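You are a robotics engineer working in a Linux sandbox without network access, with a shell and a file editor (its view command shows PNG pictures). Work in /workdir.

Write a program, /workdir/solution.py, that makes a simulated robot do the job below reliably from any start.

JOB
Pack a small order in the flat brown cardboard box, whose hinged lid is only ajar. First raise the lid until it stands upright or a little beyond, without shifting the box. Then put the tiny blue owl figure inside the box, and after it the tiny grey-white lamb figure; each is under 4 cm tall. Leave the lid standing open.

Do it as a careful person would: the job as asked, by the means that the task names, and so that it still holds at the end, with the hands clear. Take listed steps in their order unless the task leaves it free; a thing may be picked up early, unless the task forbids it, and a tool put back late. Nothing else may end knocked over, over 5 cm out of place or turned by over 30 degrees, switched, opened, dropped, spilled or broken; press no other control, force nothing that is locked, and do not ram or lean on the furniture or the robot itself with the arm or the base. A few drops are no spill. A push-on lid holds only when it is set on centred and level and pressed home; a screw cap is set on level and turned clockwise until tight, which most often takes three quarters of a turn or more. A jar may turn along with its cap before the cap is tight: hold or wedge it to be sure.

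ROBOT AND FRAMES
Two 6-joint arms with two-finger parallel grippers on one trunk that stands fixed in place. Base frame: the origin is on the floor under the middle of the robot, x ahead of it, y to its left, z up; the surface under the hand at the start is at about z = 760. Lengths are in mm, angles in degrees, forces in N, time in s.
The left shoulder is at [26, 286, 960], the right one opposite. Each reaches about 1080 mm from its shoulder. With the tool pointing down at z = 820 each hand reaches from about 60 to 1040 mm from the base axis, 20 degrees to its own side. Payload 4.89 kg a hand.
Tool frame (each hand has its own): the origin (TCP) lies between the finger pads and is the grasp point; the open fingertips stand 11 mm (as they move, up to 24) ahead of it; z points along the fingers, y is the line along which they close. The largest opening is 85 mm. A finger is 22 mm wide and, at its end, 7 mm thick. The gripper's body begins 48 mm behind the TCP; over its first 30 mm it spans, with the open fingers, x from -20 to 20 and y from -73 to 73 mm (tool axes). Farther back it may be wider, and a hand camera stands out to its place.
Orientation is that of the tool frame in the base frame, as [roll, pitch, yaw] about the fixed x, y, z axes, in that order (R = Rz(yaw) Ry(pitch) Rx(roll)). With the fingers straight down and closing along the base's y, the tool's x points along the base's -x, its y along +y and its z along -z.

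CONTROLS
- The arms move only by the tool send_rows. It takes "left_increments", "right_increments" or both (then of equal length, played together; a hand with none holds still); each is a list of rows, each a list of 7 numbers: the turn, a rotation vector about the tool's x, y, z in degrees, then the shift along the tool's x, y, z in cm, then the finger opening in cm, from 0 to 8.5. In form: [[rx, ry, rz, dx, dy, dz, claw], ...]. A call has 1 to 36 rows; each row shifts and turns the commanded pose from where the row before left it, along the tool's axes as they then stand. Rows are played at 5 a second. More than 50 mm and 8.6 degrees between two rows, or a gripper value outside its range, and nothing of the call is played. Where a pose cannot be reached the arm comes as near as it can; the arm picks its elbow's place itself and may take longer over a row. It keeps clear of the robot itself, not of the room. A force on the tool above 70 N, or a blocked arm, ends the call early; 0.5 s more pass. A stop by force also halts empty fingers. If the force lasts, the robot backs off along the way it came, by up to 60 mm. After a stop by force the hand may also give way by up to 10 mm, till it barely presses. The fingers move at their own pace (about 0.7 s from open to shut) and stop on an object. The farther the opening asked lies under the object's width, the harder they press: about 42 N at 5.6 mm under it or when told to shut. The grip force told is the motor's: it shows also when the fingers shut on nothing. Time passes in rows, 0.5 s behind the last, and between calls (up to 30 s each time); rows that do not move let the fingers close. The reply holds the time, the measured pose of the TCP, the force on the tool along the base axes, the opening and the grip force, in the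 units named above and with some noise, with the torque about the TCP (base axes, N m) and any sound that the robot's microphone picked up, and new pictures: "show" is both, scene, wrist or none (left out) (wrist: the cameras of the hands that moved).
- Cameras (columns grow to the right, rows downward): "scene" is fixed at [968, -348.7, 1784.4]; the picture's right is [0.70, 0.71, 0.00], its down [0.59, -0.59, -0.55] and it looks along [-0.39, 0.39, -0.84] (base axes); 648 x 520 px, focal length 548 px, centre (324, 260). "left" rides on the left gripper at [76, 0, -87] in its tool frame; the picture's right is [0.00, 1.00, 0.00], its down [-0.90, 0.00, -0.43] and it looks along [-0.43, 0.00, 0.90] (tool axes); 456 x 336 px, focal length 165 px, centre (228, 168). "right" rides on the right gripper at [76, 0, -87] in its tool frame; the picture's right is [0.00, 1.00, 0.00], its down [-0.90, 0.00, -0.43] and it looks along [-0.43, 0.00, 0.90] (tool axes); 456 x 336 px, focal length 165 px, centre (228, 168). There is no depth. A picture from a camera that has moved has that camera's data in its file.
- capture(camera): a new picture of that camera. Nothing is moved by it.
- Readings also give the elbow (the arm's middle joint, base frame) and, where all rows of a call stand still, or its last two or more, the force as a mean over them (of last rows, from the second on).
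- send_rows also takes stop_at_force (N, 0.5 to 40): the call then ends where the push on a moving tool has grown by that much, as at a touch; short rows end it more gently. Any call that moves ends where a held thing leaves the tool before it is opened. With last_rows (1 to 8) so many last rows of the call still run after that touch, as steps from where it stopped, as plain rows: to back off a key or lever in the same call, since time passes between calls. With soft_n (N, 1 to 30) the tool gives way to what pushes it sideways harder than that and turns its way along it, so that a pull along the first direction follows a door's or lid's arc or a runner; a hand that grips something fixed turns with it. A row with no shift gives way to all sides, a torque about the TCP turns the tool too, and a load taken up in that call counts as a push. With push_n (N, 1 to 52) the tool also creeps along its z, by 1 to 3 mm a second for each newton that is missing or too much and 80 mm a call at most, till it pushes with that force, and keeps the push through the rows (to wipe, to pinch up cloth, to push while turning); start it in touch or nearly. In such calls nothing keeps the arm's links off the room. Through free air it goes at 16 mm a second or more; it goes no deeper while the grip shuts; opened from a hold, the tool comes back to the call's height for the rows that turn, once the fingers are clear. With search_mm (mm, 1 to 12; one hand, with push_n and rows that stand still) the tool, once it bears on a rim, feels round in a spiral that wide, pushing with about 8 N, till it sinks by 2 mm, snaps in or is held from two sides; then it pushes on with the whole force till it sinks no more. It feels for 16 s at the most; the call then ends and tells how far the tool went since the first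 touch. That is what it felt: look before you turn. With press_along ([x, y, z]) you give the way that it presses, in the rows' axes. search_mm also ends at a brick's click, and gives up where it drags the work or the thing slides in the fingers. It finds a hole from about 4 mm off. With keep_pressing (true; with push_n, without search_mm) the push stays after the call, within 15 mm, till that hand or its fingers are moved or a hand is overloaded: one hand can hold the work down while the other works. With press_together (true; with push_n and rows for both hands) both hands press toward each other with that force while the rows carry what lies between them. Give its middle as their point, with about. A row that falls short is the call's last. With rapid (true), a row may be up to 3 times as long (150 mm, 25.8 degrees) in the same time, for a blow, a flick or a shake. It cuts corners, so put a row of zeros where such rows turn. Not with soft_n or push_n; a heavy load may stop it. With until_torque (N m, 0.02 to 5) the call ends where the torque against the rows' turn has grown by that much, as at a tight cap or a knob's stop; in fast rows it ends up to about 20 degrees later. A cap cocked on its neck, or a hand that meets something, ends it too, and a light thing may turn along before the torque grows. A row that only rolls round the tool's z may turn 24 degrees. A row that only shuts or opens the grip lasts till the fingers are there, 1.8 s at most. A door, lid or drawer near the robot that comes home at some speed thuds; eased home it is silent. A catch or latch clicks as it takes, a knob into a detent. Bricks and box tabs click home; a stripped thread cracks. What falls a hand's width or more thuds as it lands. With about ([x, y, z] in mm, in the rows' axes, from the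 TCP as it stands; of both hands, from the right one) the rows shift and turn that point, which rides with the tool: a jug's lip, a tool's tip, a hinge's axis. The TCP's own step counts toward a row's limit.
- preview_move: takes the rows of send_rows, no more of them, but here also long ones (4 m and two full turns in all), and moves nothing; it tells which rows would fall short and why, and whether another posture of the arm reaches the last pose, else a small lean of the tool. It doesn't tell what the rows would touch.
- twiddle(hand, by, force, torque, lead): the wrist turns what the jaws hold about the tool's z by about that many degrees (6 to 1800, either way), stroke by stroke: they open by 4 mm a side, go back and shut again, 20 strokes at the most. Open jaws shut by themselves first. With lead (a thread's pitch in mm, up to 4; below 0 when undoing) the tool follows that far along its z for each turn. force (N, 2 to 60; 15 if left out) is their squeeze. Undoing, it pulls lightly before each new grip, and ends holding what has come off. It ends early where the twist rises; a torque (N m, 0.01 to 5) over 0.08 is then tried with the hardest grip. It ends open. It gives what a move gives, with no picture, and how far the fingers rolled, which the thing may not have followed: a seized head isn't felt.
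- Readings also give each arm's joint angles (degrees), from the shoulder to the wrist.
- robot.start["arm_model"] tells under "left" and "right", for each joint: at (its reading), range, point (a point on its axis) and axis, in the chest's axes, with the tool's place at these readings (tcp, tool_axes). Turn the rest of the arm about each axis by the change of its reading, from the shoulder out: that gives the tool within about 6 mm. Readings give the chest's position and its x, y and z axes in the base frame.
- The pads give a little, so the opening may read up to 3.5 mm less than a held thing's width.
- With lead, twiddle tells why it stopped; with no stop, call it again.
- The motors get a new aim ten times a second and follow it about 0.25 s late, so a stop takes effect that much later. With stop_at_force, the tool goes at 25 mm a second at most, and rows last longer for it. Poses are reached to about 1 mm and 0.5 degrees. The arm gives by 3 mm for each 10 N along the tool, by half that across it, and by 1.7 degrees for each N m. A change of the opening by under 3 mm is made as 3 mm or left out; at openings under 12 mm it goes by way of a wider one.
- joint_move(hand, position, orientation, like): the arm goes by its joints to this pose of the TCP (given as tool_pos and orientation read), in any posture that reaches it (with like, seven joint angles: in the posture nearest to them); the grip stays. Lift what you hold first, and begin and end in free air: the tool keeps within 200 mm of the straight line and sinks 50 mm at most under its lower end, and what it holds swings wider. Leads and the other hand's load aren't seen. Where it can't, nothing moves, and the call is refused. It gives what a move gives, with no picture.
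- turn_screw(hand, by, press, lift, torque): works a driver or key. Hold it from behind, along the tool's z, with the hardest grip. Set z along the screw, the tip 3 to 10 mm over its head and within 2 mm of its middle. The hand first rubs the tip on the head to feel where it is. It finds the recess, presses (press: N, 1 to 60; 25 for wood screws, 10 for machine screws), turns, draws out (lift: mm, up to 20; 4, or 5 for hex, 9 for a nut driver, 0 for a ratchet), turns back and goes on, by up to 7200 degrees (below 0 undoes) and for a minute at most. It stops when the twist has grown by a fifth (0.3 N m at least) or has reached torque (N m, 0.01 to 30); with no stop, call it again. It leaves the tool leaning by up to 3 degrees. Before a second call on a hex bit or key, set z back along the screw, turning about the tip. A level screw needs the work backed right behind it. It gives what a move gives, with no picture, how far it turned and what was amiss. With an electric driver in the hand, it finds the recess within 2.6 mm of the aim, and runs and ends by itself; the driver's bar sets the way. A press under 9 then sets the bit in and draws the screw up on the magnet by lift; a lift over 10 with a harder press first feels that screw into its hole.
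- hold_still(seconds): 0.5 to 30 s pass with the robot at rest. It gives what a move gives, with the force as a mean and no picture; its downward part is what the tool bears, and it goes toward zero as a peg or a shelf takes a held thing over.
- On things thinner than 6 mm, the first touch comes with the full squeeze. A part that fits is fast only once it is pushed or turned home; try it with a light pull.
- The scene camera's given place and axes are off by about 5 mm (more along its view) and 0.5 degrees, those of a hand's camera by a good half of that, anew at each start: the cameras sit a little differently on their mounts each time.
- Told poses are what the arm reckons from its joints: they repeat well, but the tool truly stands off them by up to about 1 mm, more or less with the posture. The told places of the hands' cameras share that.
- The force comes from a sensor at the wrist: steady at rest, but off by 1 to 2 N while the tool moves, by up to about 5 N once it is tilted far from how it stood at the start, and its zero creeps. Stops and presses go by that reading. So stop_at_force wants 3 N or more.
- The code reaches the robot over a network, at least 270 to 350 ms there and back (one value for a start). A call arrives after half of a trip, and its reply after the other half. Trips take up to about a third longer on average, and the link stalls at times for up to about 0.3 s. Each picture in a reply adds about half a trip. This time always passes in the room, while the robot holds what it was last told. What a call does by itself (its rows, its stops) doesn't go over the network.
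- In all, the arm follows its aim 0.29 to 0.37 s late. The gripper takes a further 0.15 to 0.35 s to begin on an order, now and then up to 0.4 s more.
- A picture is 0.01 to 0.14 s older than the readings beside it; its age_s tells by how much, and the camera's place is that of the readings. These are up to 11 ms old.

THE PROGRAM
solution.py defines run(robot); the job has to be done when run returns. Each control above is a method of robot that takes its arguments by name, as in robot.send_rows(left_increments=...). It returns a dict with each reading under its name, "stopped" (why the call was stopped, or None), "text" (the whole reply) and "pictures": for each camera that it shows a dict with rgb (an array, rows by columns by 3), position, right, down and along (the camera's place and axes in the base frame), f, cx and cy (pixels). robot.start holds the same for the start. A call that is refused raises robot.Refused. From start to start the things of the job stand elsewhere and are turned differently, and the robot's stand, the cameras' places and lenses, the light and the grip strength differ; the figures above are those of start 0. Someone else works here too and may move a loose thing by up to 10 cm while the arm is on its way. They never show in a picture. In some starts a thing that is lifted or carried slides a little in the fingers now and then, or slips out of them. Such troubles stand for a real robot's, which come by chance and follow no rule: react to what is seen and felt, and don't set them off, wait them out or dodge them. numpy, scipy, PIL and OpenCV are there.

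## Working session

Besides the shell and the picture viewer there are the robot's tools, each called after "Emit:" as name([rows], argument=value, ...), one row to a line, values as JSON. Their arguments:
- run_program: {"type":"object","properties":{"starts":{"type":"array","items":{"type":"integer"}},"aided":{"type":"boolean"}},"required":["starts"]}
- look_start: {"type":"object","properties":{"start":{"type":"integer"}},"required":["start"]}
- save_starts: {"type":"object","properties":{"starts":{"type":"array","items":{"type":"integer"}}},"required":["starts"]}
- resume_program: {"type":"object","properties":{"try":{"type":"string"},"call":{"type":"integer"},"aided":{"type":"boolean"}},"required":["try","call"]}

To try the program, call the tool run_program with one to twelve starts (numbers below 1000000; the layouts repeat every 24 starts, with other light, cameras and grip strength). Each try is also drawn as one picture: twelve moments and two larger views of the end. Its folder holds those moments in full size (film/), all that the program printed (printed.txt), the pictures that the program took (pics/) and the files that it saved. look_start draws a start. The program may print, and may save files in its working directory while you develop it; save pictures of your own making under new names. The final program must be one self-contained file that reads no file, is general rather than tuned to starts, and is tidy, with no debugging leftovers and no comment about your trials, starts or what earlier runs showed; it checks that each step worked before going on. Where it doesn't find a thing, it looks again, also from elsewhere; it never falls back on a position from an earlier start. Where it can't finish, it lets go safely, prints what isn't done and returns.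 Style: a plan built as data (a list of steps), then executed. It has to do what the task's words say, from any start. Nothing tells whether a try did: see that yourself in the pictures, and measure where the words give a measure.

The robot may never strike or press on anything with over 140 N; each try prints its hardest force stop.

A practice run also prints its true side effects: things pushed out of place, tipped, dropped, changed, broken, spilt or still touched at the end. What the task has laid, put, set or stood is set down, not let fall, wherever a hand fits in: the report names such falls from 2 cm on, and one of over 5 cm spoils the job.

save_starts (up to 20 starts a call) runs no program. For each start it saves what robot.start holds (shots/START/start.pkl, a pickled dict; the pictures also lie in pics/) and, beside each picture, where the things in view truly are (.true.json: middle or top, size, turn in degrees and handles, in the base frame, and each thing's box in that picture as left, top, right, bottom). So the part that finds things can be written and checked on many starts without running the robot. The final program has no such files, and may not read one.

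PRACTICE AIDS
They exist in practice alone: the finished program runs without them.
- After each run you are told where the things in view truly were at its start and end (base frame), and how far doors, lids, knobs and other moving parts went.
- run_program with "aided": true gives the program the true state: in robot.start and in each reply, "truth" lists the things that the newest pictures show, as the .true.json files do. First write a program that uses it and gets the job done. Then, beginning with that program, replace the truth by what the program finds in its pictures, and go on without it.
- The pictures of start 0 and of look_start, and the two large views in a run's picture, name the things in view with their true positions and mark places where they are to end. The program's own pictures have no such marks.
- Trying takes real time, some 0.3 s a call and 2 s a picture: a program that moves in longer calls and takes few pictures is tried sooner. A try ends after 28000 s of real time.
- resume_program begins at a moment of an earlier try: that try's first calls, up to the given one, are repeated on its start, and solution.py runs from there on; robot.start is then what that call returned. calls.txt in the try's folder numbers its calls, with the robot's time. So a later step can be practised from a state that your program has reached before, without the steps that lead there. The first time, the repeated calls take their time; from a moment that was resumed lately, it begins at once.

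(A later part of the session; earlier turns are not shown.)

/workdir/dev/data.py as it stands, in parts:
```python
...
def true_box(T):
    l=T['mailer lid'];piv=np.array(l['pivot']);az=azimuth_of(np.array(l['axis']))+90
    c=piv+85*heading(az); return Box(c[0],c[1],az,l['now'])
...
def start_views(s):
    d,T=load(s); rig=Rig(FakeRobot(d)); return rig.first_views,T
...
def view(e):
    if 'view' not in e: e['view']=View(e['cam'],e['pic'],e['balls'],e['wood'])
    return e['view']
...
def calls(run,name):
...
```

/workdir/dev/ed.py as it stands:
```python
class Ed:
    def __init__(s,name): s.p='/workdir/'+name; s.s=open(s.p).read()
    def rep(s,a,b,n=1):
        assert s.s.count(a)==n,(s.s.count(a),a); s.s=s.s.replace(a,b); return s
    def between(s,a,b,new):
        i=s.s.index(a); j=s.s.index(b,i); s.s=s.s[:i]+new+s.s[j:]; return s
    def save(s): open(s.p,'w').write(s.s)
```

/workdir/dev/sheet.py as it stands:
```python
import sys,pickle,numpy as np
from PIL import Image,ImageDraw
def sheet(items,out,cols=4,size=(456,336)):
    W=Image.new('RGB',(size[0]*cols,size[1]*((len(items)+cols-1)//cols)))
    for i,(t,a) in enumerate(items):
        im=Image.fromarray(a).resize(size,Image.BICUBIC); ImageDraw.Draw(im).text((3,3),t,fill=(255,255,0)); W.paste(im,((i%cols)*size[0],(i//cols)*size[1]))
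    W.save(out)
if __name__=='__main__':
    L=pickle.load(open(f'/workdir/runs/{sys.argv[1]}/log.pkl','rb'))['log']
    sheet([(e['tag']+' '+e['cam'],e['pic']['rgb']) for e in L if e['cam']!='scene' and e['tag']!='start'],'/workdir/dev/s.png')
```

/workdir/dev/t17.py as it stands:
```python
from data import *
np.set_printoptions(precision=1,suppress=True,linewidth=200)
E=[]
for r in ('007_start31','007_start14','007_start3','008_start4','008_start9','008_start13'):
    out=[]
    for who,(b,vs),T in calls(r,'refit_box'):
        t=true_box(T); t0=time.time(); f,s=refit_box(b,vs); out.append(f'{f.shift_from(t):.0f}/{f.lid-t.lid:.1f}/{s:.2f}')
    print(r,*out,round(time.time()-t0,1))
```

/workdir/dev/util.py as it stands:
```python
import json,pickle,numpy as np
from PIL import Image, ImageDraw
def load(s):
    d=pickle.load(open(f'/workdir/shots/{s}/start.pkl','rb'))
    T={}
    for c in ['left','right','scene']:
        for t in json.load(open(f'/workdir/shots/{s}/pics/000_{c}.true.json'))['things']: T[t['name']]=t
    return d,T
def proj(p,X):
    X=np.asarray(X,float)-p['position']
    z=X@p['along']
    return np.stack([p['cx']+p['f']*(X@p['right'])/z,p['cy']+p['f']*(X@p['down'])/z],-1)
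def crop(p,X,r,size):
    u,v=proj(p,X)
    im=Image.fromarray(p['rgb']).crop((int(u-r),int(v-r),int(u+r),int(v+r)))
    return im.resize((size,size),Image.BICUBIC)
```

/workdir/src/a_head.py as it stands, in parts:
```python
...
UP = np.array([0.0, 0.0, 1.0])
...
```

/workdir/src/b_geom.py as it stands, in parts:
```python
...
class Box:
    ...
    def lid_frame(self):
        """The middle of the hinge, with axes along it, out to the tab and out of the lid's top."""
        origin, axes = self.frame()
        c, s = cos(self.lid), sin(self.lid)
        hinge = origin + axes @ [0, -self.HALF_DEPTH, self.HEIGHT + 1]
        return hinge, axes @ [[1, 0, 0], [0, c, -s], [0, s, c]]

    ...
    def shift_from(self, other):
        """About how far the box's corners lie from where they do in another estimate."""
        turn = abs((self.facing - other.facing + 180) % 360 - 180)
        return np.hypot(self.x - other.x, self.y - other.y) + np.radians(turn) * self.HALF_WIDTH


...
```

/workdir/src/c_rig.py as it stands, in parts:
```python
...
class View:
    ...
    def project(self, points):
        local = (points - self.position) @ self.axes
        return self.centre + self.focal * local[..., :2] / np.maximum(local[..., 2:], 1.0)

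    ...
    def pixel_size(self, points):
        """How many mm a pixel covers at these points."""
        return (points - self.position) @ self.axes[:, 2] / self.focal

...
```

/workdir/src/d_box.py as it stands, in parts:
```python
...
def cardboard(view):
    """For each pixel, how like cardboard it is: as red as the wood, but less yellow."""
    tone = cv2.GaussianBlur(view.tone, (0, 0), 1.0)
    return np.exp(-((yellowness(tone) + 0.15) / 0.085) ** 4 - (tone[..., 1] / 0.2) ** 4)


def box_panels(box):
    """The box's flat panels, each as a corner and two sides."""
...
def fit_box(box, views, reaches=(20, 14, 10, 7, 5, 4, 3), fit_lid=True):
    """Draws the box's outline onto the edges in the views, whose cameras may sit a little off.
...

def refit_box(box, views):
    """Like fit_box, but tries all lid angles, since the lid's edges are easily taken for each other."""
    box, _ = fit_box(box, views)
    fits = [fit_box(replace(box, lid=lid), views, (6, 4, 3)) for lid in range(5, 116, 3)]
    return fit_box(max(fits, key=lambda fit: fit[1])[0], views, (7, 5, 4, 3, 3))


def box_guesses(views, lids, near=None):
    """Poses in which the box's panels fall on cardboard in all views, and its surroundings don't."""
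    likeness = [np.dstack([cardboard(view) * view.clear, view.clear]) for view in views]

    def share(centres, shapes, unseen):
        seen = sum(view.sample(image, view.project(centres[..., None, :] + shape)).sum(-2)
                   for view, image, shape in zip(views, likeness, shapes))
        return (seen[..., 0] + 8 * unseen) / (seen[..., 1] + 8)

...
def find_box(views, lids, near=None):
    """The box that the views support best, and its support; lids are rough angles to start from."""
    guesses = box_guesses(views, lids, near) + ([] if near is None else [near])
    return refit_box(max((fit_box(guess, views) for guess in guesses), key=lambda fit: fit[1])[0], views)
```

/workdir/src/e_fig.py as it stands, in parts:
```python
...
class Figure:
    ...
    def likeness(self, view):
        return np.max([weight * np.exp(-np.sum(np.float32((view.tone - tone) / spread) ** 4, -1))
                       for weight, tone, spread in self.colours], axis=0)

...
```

View /workdir/dev/s.png

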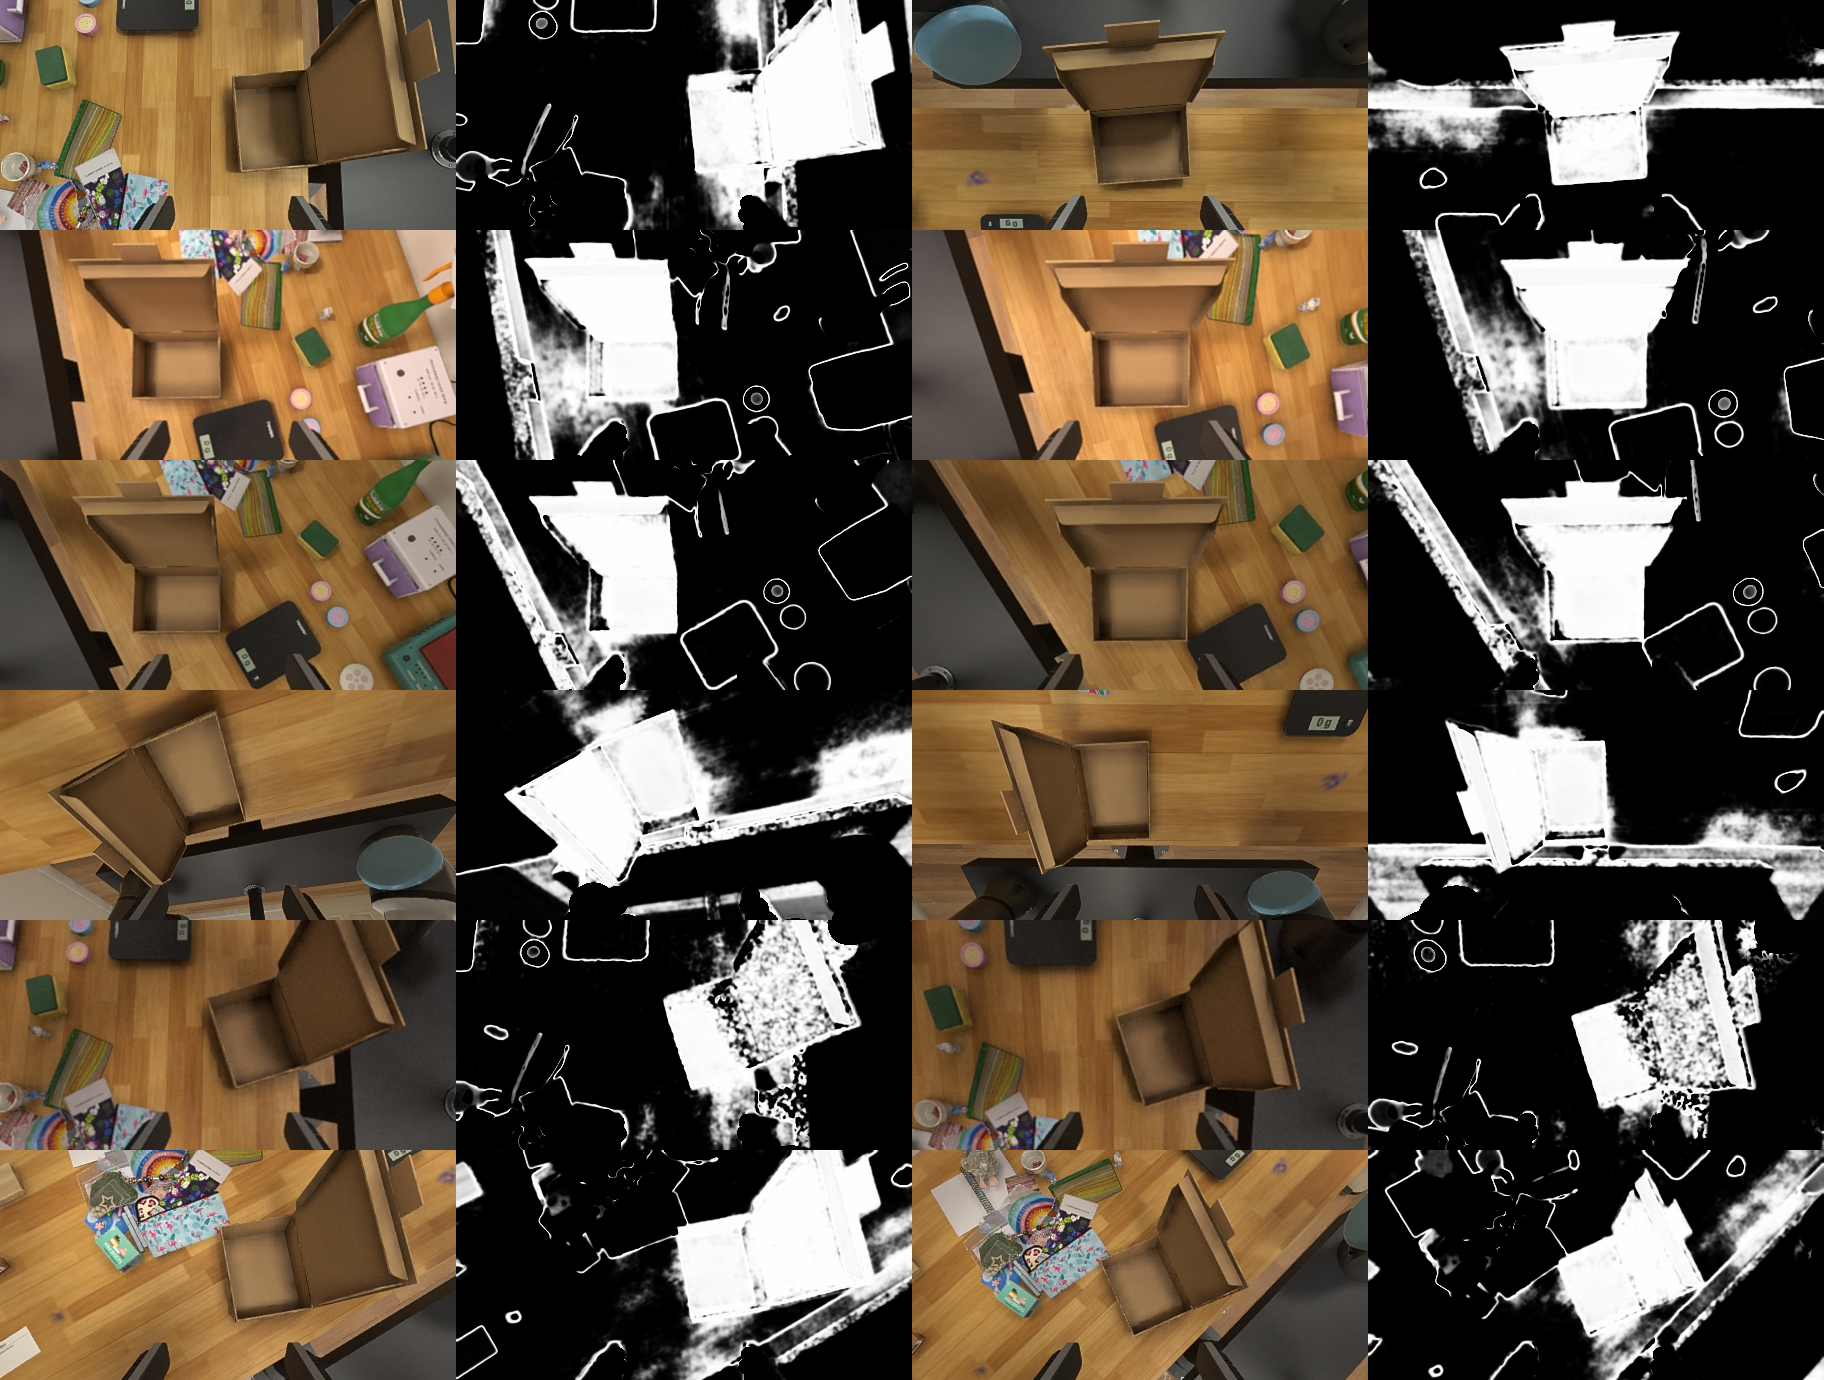

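```bash
cd /workdir; python - <<'E'
import sys; sys.path.insert(0,'dev')
from ed import Ed
e=Ed('src/d_box.py')
e.between('def refit_box','def box_guesses','''def coverage(box, view, likeness):
    """How much more cardboard than other things the box's silhouette covers, in units of the lid's area."""
    silhouette = np.zeros(likeness.shape, np.uint8)
    for corners in np.array([(1, 0, 0), (1, 1, 0), (1, 1, 1), (1, 0, 1)]) @ box_panels(box):
        cv2.fillConvexPoly(silhouette, np.int32(view.project(corners).clip(-9999, 9999).round()), 1)
    pixel = view.pixel_size(box.lid_frame()[0] + 80 * UP)
    return np.sum(silhouette * view.clear * (2 * likeness - 1)) * pixel ** 2 / (2 * box.HALF_WIDTH * box.LID_LENGTH)


def refit_box(box, views):
    """Like fit_box, but tries all lid angles, since the lid's edges are easily taken for each other."""
    box, _ = fit_box(box, views)
    images = [cardboard(view) for view in views]

    def merit(fit):
        return fit[1] + np.mean([coverage(fit[0], view, image) for view, image in zip(views, images)])

    box, _ = max((fit_box(replace(box, lid=lid), views, (6, 4, 3)) for lid in range(5, 116, 3)), key=merit)
    return fit_box(box, views, (7, 5, 4, 3, 3))


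''')
e.save()
E
cd dev; python t17.py; cat > t19.py <<'E'
from data import *
np.set_printoptions(precision=2,suppress=True,linewidth=200)
for r,k in (('008_start4',2),('008_start4',6),('008_start13',6),('008_start9',1),('008_start9',2)):
    who,(b,vs),T=calls(r,'refit_box')[k]; t=true_box(T)
    b,_=fit_box(b,vs); im=[cardboard(v) for v in vs]; out=[]
    for lid in range(5,116,3):
        f,s=fit_box(replace(b,lid=lid),vs,(6,4,3)); out.append((f.lid,s,np.mean([coverage(f,v,i) for v,i in zip(vs,im)])))
    out=np.array(out); o=out[np.argsort(-out[:,1]-out[:,2])]; keep=[]
    for x in o:
        if all(abs(x[0]-y[0])>4 for y in keep): keep.append(x)
    print(r,t.lid,*keep[:4])
out=[]
for s in range(24):
    V,T=start_views(s); t=true_box(T); f,sup=find_box(list(V.values()),(25,)); out.append(f'{f.shift_from(t):.0f}/{f.lid-t.lid:.0f}/{sup:.2f}')
print(*out)
E
python t19.py
```

```text
007_start31 6/-1.1/0.60 2/-0.8/0.63 3/0.2/0.69 3/0.2/0.70 3/2.5/0.64 1.4
007_start14 1/-0.7/0.56 4/-0.8/0.53 3/0.1/0.57 4/1.1/0.64 4/1.2/0.62 1.4
007_start3 9/-1.6/0.51 4/-1.1/0.55 8/-0.9/0.60 8/-0.4/0.60 9/-0.6/0.56 1.4
008_start4 1/-1.5/0.62 3/-1.1/0.66 6/1.5/0.69 6/1.5/0.71 5/0.8/0.67 2/-0.8/0.62 4/-0.1/0.67 1.4
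008_start9 2/-0.3/0.64 2/-1.0/0.63 2/0.0/0.69 3/1.7/0.75 3/1.8/0.74 2/0.2/0.70 3/1.4/0.74 3/1.7/0.77 1.3
008_start13 5/-1.6/0.56 4/-1.0/0.64 6/0.2/0.74 7/0.1/0.70 8/1.1/0.73 6/0.9/0.65 7/1.0/0.66 6/1.1/0.64 1.4
008_start4 100.9 [102.53   0.68   1.5 ] [95.24  0.58  1.35] [113.55   0.61   1.29] [108.     0.49   1.37]
008_start4 100.9 [101.04   0.66   1.42] [109.26   0.64   1.33] [113.78   0.67   1.28] [91.99  0.64  1.25]
008_start13 101.7 [102.57   0.65   1.52] [110.86   0.65   1.42] [95.39  0.56  1.35] [90.37  0.51  1.22]
008_start9 23.6 [23.21  0.63  0.5 ] [28.77  0.51  0.51] [14.07  0.53  0.46] [65.15  0.45  0.52]
008_start9 101.2 [101.19   0.68   1.07] [109.31   0.62   0.96] [95.81  0.56  1.01] [113.84   0.6    0.92]
2/-4/0.68 3/-1/0.66 3/-1/0.63 10/-3/0.52 1/-2/0.62 4/0/0.67 2/-1/0.67 3/-1/0.67 6/-0/0.68 2/-0/0.64 3/-1/0.64 3/-1/0.66 3/-1/0.62 6/-2/0.54 1/-1/0.56 2/-0/0.65 2/-1/0.52 4/-0/0.69 5/-1/0.64 9/-1/0.63 3/-1/0.66 5/-1/0.65 3/-1/0.60 1/-1/0.66
```

```bash
cd /workdir; ls; cat build.sh; wc -l src/*.py; cat src/a_head.py src/b_geom.py src/c_rig.py
```

```text
build.sh
dev
pics
runs
shots
solution.py
src
start0
#!/bin/bash
cd /workdir; cat src/[a-f]_*.py > solution.py
for x in "$@"; do cat dev/$x.py >> solution.py; done
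python -m pyflakes solution.py 2>/dev/null; python -c "import ast;ast.parse(open('solution.py').read())"; wc -l solution.py
   24 src/a_head.py
  309 src/b_geom.py
  142 src/c_rig.py
  184 src/d_box.py
  184 src/e_fig.py
  412 src/f_job.py
 1255 total
"""Pack a small order: raise the mailer box's lid, then set the owl and the lamb inside.

Lengths are in mm and angles in degrees, in the robot's base frame.
"""
from dataclasses import dataclass, replace
from itertools import product
from typing import Callable

import cv2
import numpy as np
from scipy import ndimage
from scipy.sparse.csgraph import dijkstra
from scipy.spatial import cKDTree
from scipy.spatial.transform import Rotation

HANDS = ("left", "right")
TABLE = 760.0
UP = np.array([0.0, 0.0, 1.0])


class Trouble(Exception):
    """A step did not work out."""


# ---------------------------------------------------------------- geometry

def norm(v):
    return np.linalg.norm(v, axis=-1)


def unit(v):
    return v / norm(v)[..., None]


def dot(a, b):
    return np.sum(a * b, axis=-1)


def sin(a):
    return np.sin(np.radians(a))


def cos(a):
    return np.cos(np.radians(a))


def heading(azimuth):
    return np.stack([cos(azimuth), sin(azimuth), np.zeros_like(azimuth, float)], -1)


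def azimuth_of(v):
    return np.degrees(np.arctan2(v[..., 1], v[..., 0]))


def grid(xs, ys, z):
    """Points at height z, by rows along x and columns along y."""
    return np.stack(np.broadcast_arrays(xs[:, None], ys[None, :], z), -1).astype(float)


def table_grid(step):
    """Points on the part of the table that the hands can reach."""
    return grid(np.arange(200, 1130, step), np.arange(-750, 750, step), TABLE)


def tool_frame(azimuth, tilt, roll=0.0):
    """Fingers leaning from straight down toward azimuth; at roll 0 the camera is on top."""
    ahead = heading(azimuth)
    z = ahead * sin(tilt) - UP * cos(tilt)
    top = ahead * cos(tilt) + UP * sin(tilt)
    x = top * cos(roll) + np.cross(z, top) * sin(roll)
    return np.stack([x, np.cross(z, x), z], -1)


def turn_between(a, b):
    """The angle between orientations."""
    return np.degrees(np.arccos(np.clip((np.sum(a * b, axis=(-1, -2)) - 1) / 2, -1, 1)))


@dataclass(frozen=True)
class Block:
    """A solid cuboid that spans low..high along the given axes from origin."""
    origin: np.ndarray
    axes: np.ndarray
    low: tuple
    high: tuple

    def distance(self, points):
        local = (points - self.origin) @ self.axes
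        out = np.maximum(self.low - local, local - self.high)
        return norm(np.maximum(out, 0)) + np.minimum(out.max(-1), 0)


STAND = (Block(np.zeros(3), np.eye(3), (-160, -570, 0), (160, 570, 800)),
         Block(np.zeros(3), np.eye(3), (-115, -30, 0), (-50, 30, 2000)))


@dataclass(frozen=True)
class Box:
    """The mailer box: its middle, the azimuth that its front faces, and the lid's angle."""
    x: float
    y: float
    facing: float
    lid: float

    HALF_WIDTH, HALF_DEPTH, HEIGHT, WALL = 110.0, 85.0, 60.0, 6.0
    LID_LENGTH, TAB_END, TAB_HALF_WIDTH = 171.0, 196.0, 30.0
    FLAP_AT, FLAP_DEPTH, FLAP_HALF_WIDTH = 165.0, 26.0, 102.0
    FLOOR = TABLE + 2.0

    def frame(self):
        """The middle of the foot, with axes along the hinge, to the front and up."""
        axes = np.stack([heading(self.facing - 90), heading(self.facing), UP], -1)
        return np.array([self.x, self.y, TABLE]), axes

    def lid_frame(self):
        """The middle of the hinge, with axes along it, out to the tab and out of the lid's top."""
        origin, axes = self.frame()
        c, s = cos(self.lid), sin(self.lid)
        hinge = origin + axes @ [0, -self.HALF_DEPTH, self.HEIGHT + 1]
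        return hinge, axes @ [[1, 0, 0], [0, c, -s], [0, s, c]]

    def walls(self):
        w, d, h, t = self.HALF_WIDTH, self.HALF_DEPTH, self.HEIGHT, self.WALL
        spans = [((-w, -d, 0), (w, t - d, h)), ((-w, d - t, 0), (w, d, h)),
                 ((-w, -d, 0), (t - w, d, h)), ((w - t, -d, 0), (w, d, h))]
        return [Block(*self.frame(), *span) for span in spans]

    def cover(self):
        """The lid with its flaps, and the tab."""
        w, t = self.HALF_WIDTH, self.TAB_HALF_WIDTH
        return [Block(*self.lid_frame(), (-w, 0, -self.FLAP_DEPTH), (w, self.FLAP_AT + 2, 2)),
                Block(*self.lid_frame(), (-w, 0, -2), (w, self.LID_LENGTH, 2)),
                Block(*self.lid_frame(), (-t, 0, -2), (t, self.TAB_END, 2))]

    def blocks(self):
        return self.walls() + self.cover()

    def holds(self, point):
        origin, axes = self.frame()
        along, ahead, up = (point - origin) @ axes
        return abs(along) < self.HALF_WIDTH and abs(ahead) < self.HALF_DEPTH and up < self.HEIGHT

    def shift_from(self, other):
        """About how far the box's corners lie from where they do in another estimate."""
        turn = abs((self.facing - other.facing + 180) % 360 - 180)
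        return np.hypot(self.x - other.x, self.y - other.y) + np.radians(turn) * self.HALF_WIDTH


# ---------------------------------------------------------------- arms

FINGER_TIP = 24.0
FINGER_HALF_WIDTH = 11.0
FINGER_THICKNESS = 7.0
HAND_CAMERA = np.array([76.0, 0.0, -87.0])
HAND_CAMERA_AXES = np.array([[0, 1, 0], [-0.9, 0, -0.43], [-0.43, 0, 0.9]]).T


def hand_balls(opening):
    """Balls (x, y, z, radius) in the tool frame that enclose the hand; the pads come first."""
    side, back = opening / 2, 13 * (opening / 85) ** 3
    pads = [(x, s * (side + 3.5), z - back, 6) for s in (-1, 1) for x in (-5, 5) for z in (18, 6, -6)]
    links = [ball for s in (-1, 1) for ball in ((0, s * (side + 15), -22 - back, 17),
                                                (0, s * (side / 2 + 36), -48, 20), (0, s * 46, -74, 24))]
    body = [(0, 0, -68, 28), (0, 0, -100, 42), (-42, 0, -90, 27), (80, 0, -96, 22), (55, 0, -110, 16),
            (0, 0, -135, 42), (0, 0, -170, 46)]
    return np.array(pads + links + body, float)


class Arm:
    """Closed-form kinematics of one arm in its elbow-up posture. Joint vectors may be stacked."""
    LOW = np.array([-150, -85, 24, -55, 25, -170])
    HIGH = np.array([150, 100, 156, 260, 155, 170])
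    UPPER_OFFSET = 138.0
    # The links' balls: base and upper arm, forearm, wrist.
    RADII = np.array([70, 62] + [58] * 8 + [58] + [44] * 7 + [48] * 6, float)
    UPPER, FORE, WRIST = slice(0, 10), slice(10, 18), slice(18, 24)

    def __init__(self, hand, start):
        model = start["arm_model"][hand]
        chest = np.array(start["chest position"])
        points, axes = np.array(model["point"]) + chest, np.array(model["axis"])
        self.hand = hand
        self.side = 1 if hand == "left" else -1
        self.base = points[0]
        self.upper = norm(np.cross(points[3] - points[0], axes[1]))
        self.fore = norm(np.cross(points[4] - points[3], axes[1]))
        self.offset = abs((points[5] - points[0]) @ axes[1])
        self.wrist = abs((points[6] - points[5]) @ axes[5])
        self.tool = abs((model["tcp"] + chest - points[5]) @ axes[6])

    def solve(self, p, R):
        """The joints that put the tool at p, R; NaN where that is beyond their comfortable range."""
        s, z = self.side, R[..., 2]
        centre = p - self.tool * z - self.base
        with np.errstate(invalid="ignore", divide="ignore"):
            swing = azimuth_of(centre) + s * np.degrees(np.arcsin(self.offset / norm(centre[..., :2])))
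            ahead = heading(swing)
            inward = s * np.cross(ahead, UP)
            wrist = s * unit(np.cross(inward, z))
            end = centre - self.wrist * wrist
            u, v = dot(end, ahead), end[..., 2]
            bend = np.arccos((u * u + v * v - self.upper ** 2 - self.fore ** 2) / (2 * self.upper * self.fore))
            lean = np.arctan2(u, v) - np.arctan2(self.fore * np.sin(bend), self.upper + self.fore * np.cos(bend))
            pitch = lean + bend + np.pi / 2 - np.arctan2(dot(wrist, ahead), wrist[..., 2])
            roll = np.arctan2(-s * dot(R[..., 1], wrist), -dot(R[..., 0], wrist))
            q = np.degrees(np.stack([-s * np.radians(swing), lean, bend, (pitch + 1.3) % (2 * np.pi) - 1.3,
                                     np.arccos(dot(z, inward)), roll], -1))
        q[~np.all((q >= self.LOW) & (q <= self.HIGH), -1)] = np.nan
        return q

    def chain(self, q):
        """The tool's pose at q, and the centres of the links' balls."""
        q = np.asarray(q, float)[..., None]
        swing, lean, bend, pitch, yaw, roll = (q[..., i, :] for i in range(6))
        s = self.side
        ahead = heading(-s * swing[..., 0])
        inward = s * np.cross(ahead, UP)

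        def leaning(angle):
            return ahead * sin(angle) + UP * cos(angle)

        base = self.base + 0 * ahead
        elbow = base + self.upper * leaning(lean)
        end = elbow + self.fore * leaning(lean + bend)
        wrist = leaning(lean + bend - pitch + 90)
        knuckle = end + self.offset * inward
        centre = knuckle + self.wrist * wrist
        z = inward * cos(yaw) + s * np.cross(wrist, inward) * sin(yaw)
        x = s * np.cross(z, wrist) * sin(roll) - wrist * cos(roll)
        balls = [base - 90 * UP, base]
        balls += [base + (elbow - base) * t + self.UPPER_OFFSET * inward for t in np.linspace(0, 1, 8)]
        balls += [elbow + (end - elbow) * t for t in np.linspace(0, 1, 8)]
        balls += [(end + knuckle) / 2, knuckle - 20 * wrist, knuckle + 40 * wrist,
                  centre - 20 * z, centre + 10 * z, centre + 40 * z]
        return centre + self.tool * z, np.stack([x, np.cross(z, x), z], -1), np.stack(balls, -2)

    def pose(self, q):
        return self.chain(q)[:2]

    def balls(self, q, opening):
        """Centres and radii of the balls of the links and then of the hand."""
        p, R, links = self.chain(q)
        hand = hand_balls(opening)
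        centres = p[..., None, :] + np.einsum("...ij,kj->...ki", R, hand[:, :3])
        return np.concatenate([links, centres], -2), np.concatenate([self.RADII, hand[:, 3]])


def gaps(a, a_radii, b, b_radii):
    """The smallest gap between two sets of balls."""
    return (norm(a[..., :, None, :] - b[..., None, :, :]) - a_radii[:, None] - b_radii).min((-1, -2))


@dataclass(frozen=True)
class Space:
    """What one arm has to stay clear of."""
    arm: Arm
    opening: float
    other: tuple
    blocks: tuple
    margin: float = 20.0
    headroom: float = 70.0

    LINK_HEADROOM, LINK_MARGIN, ROBOT_MARGIN = 70.0, 22.0, 30.0

    def slack(self, q):
        """The room left beyond the margins at q; below zero the pose won't do."""
        centres, radii = self.arm.balls(q, self.opening)
        is_link = np.arange(len(radii)) < len(Arm.RADII)
        moving = slice(3, None)
        room = centres[..., 2] - TABLE - np.where(is_link, self.LINK_HEADROOM, self.headroom)
        for block in self.blocks:
            room = np.minimum(room, block.distance(centres) - np.where(is_link, self.LINK_MARGIN, self.margin))
        for block in STAND:
            room = np.minimum(room, block.distance(centres) - self.ROBOT_MARGIN)
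        wrist_on, hand = slice(Arm.WRIST.start, None), slice(Arm.WRIST.stop, None)
        own = np.minimum(
            gaps(centres[..., wrist_on, :], radii[wrist_on], centres[..., Arm.UPPER, :], radii[Arm.UPPER]),
            gaps(centres[..., hand, :], radii[hand], centres[..., Arm.FORE, :], radii[Arm.FORE]))
        robot = np.minimum(own, gaps(centres, radii, *self.other) - self.ROBOT_MARGIN) - self.ROBOT_MARGIN
        return np.nan_to_num(np.minimum((room - radii)[..., moving].min(-1), robot), nan=-np.inf)

    def cheapest(self, options, costs):
        """The index of the cheapest option, a run of joint vectors, that is free all along; or None."""
        order = np.argsort(costs)[:np.isfinite(costs).sum()]
        for first in range(0, len(order), 50):
            batch = order[first:first + 50]
            free = self.slack(options[batch]).min(-1) >= 0
            if free.any():
                return batch[free.argmax()]
        return None

    def between(self, a, b, step=20.0):
        """Joint vectors from a to b, close enough that no part of the arm travels much over step."""
        probe = self.arm.balls(np.linspace(a, b, 5), self.opening)[0]
        travel = norm(np.diff(probe, axis=0)).sum(0).max()
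        return np.linspace(a, b, int(travel / step) + 2)

    def route(self, start, goal, height_cost=0.0):
        """Joint vectors between which the arm moves freely from start to goal, or None."""
        least = min(0.0, self.slack(start), self.slack(goal)) - 1.0
        if not height_cost and self.slack(self.between(start, goal)).min() >= least:
            return [start, goal]
        random = np.random.default_rng(0)
        for count, spread in ((300, 110.0), (900, 220.0)):
            share = random.uniform(-0.2, 1.2, (count, 1)).clip(0, 1)
            q = start + share * (goal - start)
            p, R = self.arm.pose(q + random.normal(0, spread / 20, q.shape))
            shift = random.normal(0, spread, p.shape) * random.uniform(0, 1.5, (count, 1))
            shift[:, 2] = abs(shift[:, 2]) * np.resize([0.15, 1], count)
            q = self.arm.solve(p + shift, R)
            nodes = np.vstack([start, goal, q[self.slack(q) >= 0]])
            p = self.arm.pose(nodes)[0]
            height = (p[:, 2, None] + p[:, 2]) / 2 - TABLE
            cost = (norm(p[:, None] - p) * (1 + height_cost * height)
                    + 2 * norm(nodes[:, None] - nodes) + 60)
            free = set()
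            for _ in range(1500):
                total, before = dijkstra(cost, indices=1, return_predecessors=True)
                if np.isinf(total[0]):
                    break
                chain = [0]
                while chain[-1] != 1:
                    chain.append(before[chain[-1]])
                for a, b in zip(chain, chain[1:]):
                    if (a, b) not in free and self.slack(self.between(nodes[a], nodes[b])).min() < least:
                        cost[a, b] = cost[b, a] = np.inf
                        break
                    free.add((a, b))
                else:
                    return list(nodes[chain])
        return None


# ---------------------------------------------------------------- the robot

class View:
    """A picture with its camera.

    tone holds, for each pixel, the logarithms of green, red/green and green/blue, less those of
    the table's wood in this camera. clear marks the pixels in which the robot does not show.
    """

    def __init__(self, camera, picture, balls, wood=None):
        self.camera = camera
        self.rgb = picture["rgb"]
        self.position = np.array(picture["position"], float)
        self.axes = np.stack([picture["right"], picture["down"], picture["along"]], -1)
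        self.focal = picture["f"]
        self.centre = np.array([picture["cx"], picture["cy"]]) - 0.5
        self.clear = np.ones(self.rgb.shape[:2], np.float32)
        rays = self.rays(self.pixels())
        for centre, radius in zip(*balls):
            offset = centre - self.position
            if norm(offset) > radius + 15:
                self.clear *= rays @ offset < np.sqrt(offset @ offset - radius ** 2)
        red, green, blue = cv2.split(np.log(cv2.GaussianBlur(self.rgb.astype(np.float32), (0, 0), 0.8) + 4))
        tone = cv2.merge([green, red - green, green - blue])
        if wood is None:
            seen = self.sample(tone * self.clear[..., None], self.project(table_grid(15.0))).reshape(-1, 3)
            wood = np.median(seen[(seen[:, 1] > 0.12) & (seen[:, 2] - seen[:, 1] > 0.1)], axis=0)
        self.wood = wood
        self.tone = tone - wood

    def pixels(self):
        return np.moveaxis(np.indices(self.clear.shape)[::-1], 0, -1)

    def project(self, points):
        local = (points - self.position) @ self.axes
        return self.centre + self.focal * local[..., :2] / np.maximum(local[..., 2:], 1.0)

    def rays(self, pixels):
        flat = (pixels - self.centre) / self.focal
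        return unit(np.concatenate([flat, np.ones_like(flat[..., :1])], -1) @ self.axes.T)

    def at_height(self, pixels, z):
        rays = self.rays(pixels)
        return self.position + rays * (z - self.position[2]) / np.minimum(rays[..., 2:], -1e-3)

    def pixel_size(self, points):
        """How many mm a pixel covers at these points."""
        return (points - self.position) @ self.axes[:, 2] / self.focal

    @staticmethod
    def sample(image, pixels):
        """The image's values at these pixels; zero outside it."""
        flat = pixels.reshape(-1, 2)
        spots = np.resize(flat, (len(flat) // 1024 + 1, 1024, 2)).astype(np.float32).clip(-9, 9999)
        values = cv2.remap(image, spots, None, cv2.INTER_LINEAR).reshape(-1, *image.shape[2:])
        return values[:len(flat)].reshape(pixels.shape[:-1] + image.shape[2:])


class Rig:
    """Moves the arms by poses and keeps the newest readings."""
    ROW_TURN = 7.5

    def __init__(self, robot):
        self.robot = robot
        self.reply = robot.start
        self.arms = {hand: Arm(hand, robot.start) for hand in HANDS}
        self.opening = {hand: 85.0 for hand in HANDS}
        self.home = {hand: self.joints(hand) for hand in HANDS}
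        self.wood = {}
        self.first_views = {camera: self.view(camera, picture) for camera, picture in robot.start["pictures"].items()}
        self.wood = {camera: view.wood for camera, view in self.first_views.items()}

    def joints(self, hand):
        return np.delete(self.reply[hand + "_joint angles"], 2)

    def pose(self, hand):
        turn = Rotation.from_euler("xyz", self.reply[hand + "_orientation"], degrees=True)
        return np.array(self.reply[hand + "_tool_pos"], float), turn.as_matrix()

    def width(self, hand):
        return self.reply[hand + "_width"]

    def balls(self, hand):
        return self.arms[hand].balls(self.joints(hand), min(self.width(hand), 85.0))

    def view(self, camera, picture):
        balls = [np.concatenate(part) for part in zip(*map(self.balls, HANDS))]
        return View(camera, picture, balls, self.wood.get(camera))

    def look(self, camera):
        return self.view(camera, self.robot.capture(camera=camera)["pictures"][camera])

    def follow(self, hand, poses, step=40.0, **options):
        """Goes through the poses in straight lines. Returns why the robot stopped early, if it did."""
        rows = []
        p, R = self.pose(hand)
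        for goal_p, goal_R in poses:
            turn = Rotation.from_matrix(R.T @ goal_R).as_rotvec(degrees=True)
            count = int(max(norm(goal_p - p) / step, norm(turn) / self.ROW_TURN)) + 1
            for _ in range(count):
                row = [*turn / count, *(goal_p - p) @ R / count / 10, self.opening[hand] / 10]
                rows.append([float(value) for value in row])
                R = R @ Rotation.from_rotvec(turn / count, degrees=True).as_matrix()
            p = goal_p
        for first in range(0, len(rows), 36):
            self.reply = self.robot.send_rows(**{hand + "_increments": rows[first:first + 36]}, **options)
            if self.reply["stopped"]:
                return self.reply["stopped"]
        return None

    def move(self, hand, poses, **options):
        """Like follow, where any stop is trouble."""
        stopped = self.follow(hand, poses, **options)
        if stopped:
            raise Trouble(f"the {hand} arm was stopped: {stopped}")

    def set_fingers(self, hand, opening):
        if opening != self.opening[hand]:
            self.opening[hand] = opening
            self.reply = self.robot.send_rows(**{hand + "_increments": [[0, 0, 0, 0, 0, 0, opening / 10]] * 2})

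    def travel(self, space, goal, step=40.0, height_cost=0.0):
        """Takes the arm to the joints goal by a free route, with a pause at each corner."""
        arm = space.arm
        if abs(self.joints(arm.hand) - goal).max() < 1:
            return
        route = space.route(self.joints(arm.hand), goal, height_cost)
        if route is None:
            raise Trouble(f"the {arm.hand} arm finds no free way")
        poses = []
        for a, b in zip(route, route[1:]):
            p, R = arm.pose(np.linspace(a, b, 30))
            effort = np.maximum(norm(np.diff(p, axis=0)) / step, turn_between(R[1:], R[:-1]) / self.ROW_TURN)
            effort = np.cumsum(np.r_[0, effort + 1e-6])
            marks = np.linspace(0, effort[-1], int(effort[-1] * 1.05) + 2)[1:]
            share = np.interp(marks, effort, np.linspace(0, 1, 30))
            poses += zip(*arm.pose(a + np.r_[share, 1][:, None] * (b - a)))
        self.move(arm.hand, poses, step=step * 1.1)
        if norm(self.pose(arm.hand)[0] - poses[-1][0]) > 12:
            raise Trouble(f"the {arm.hand} arm fell short of its goal")
```

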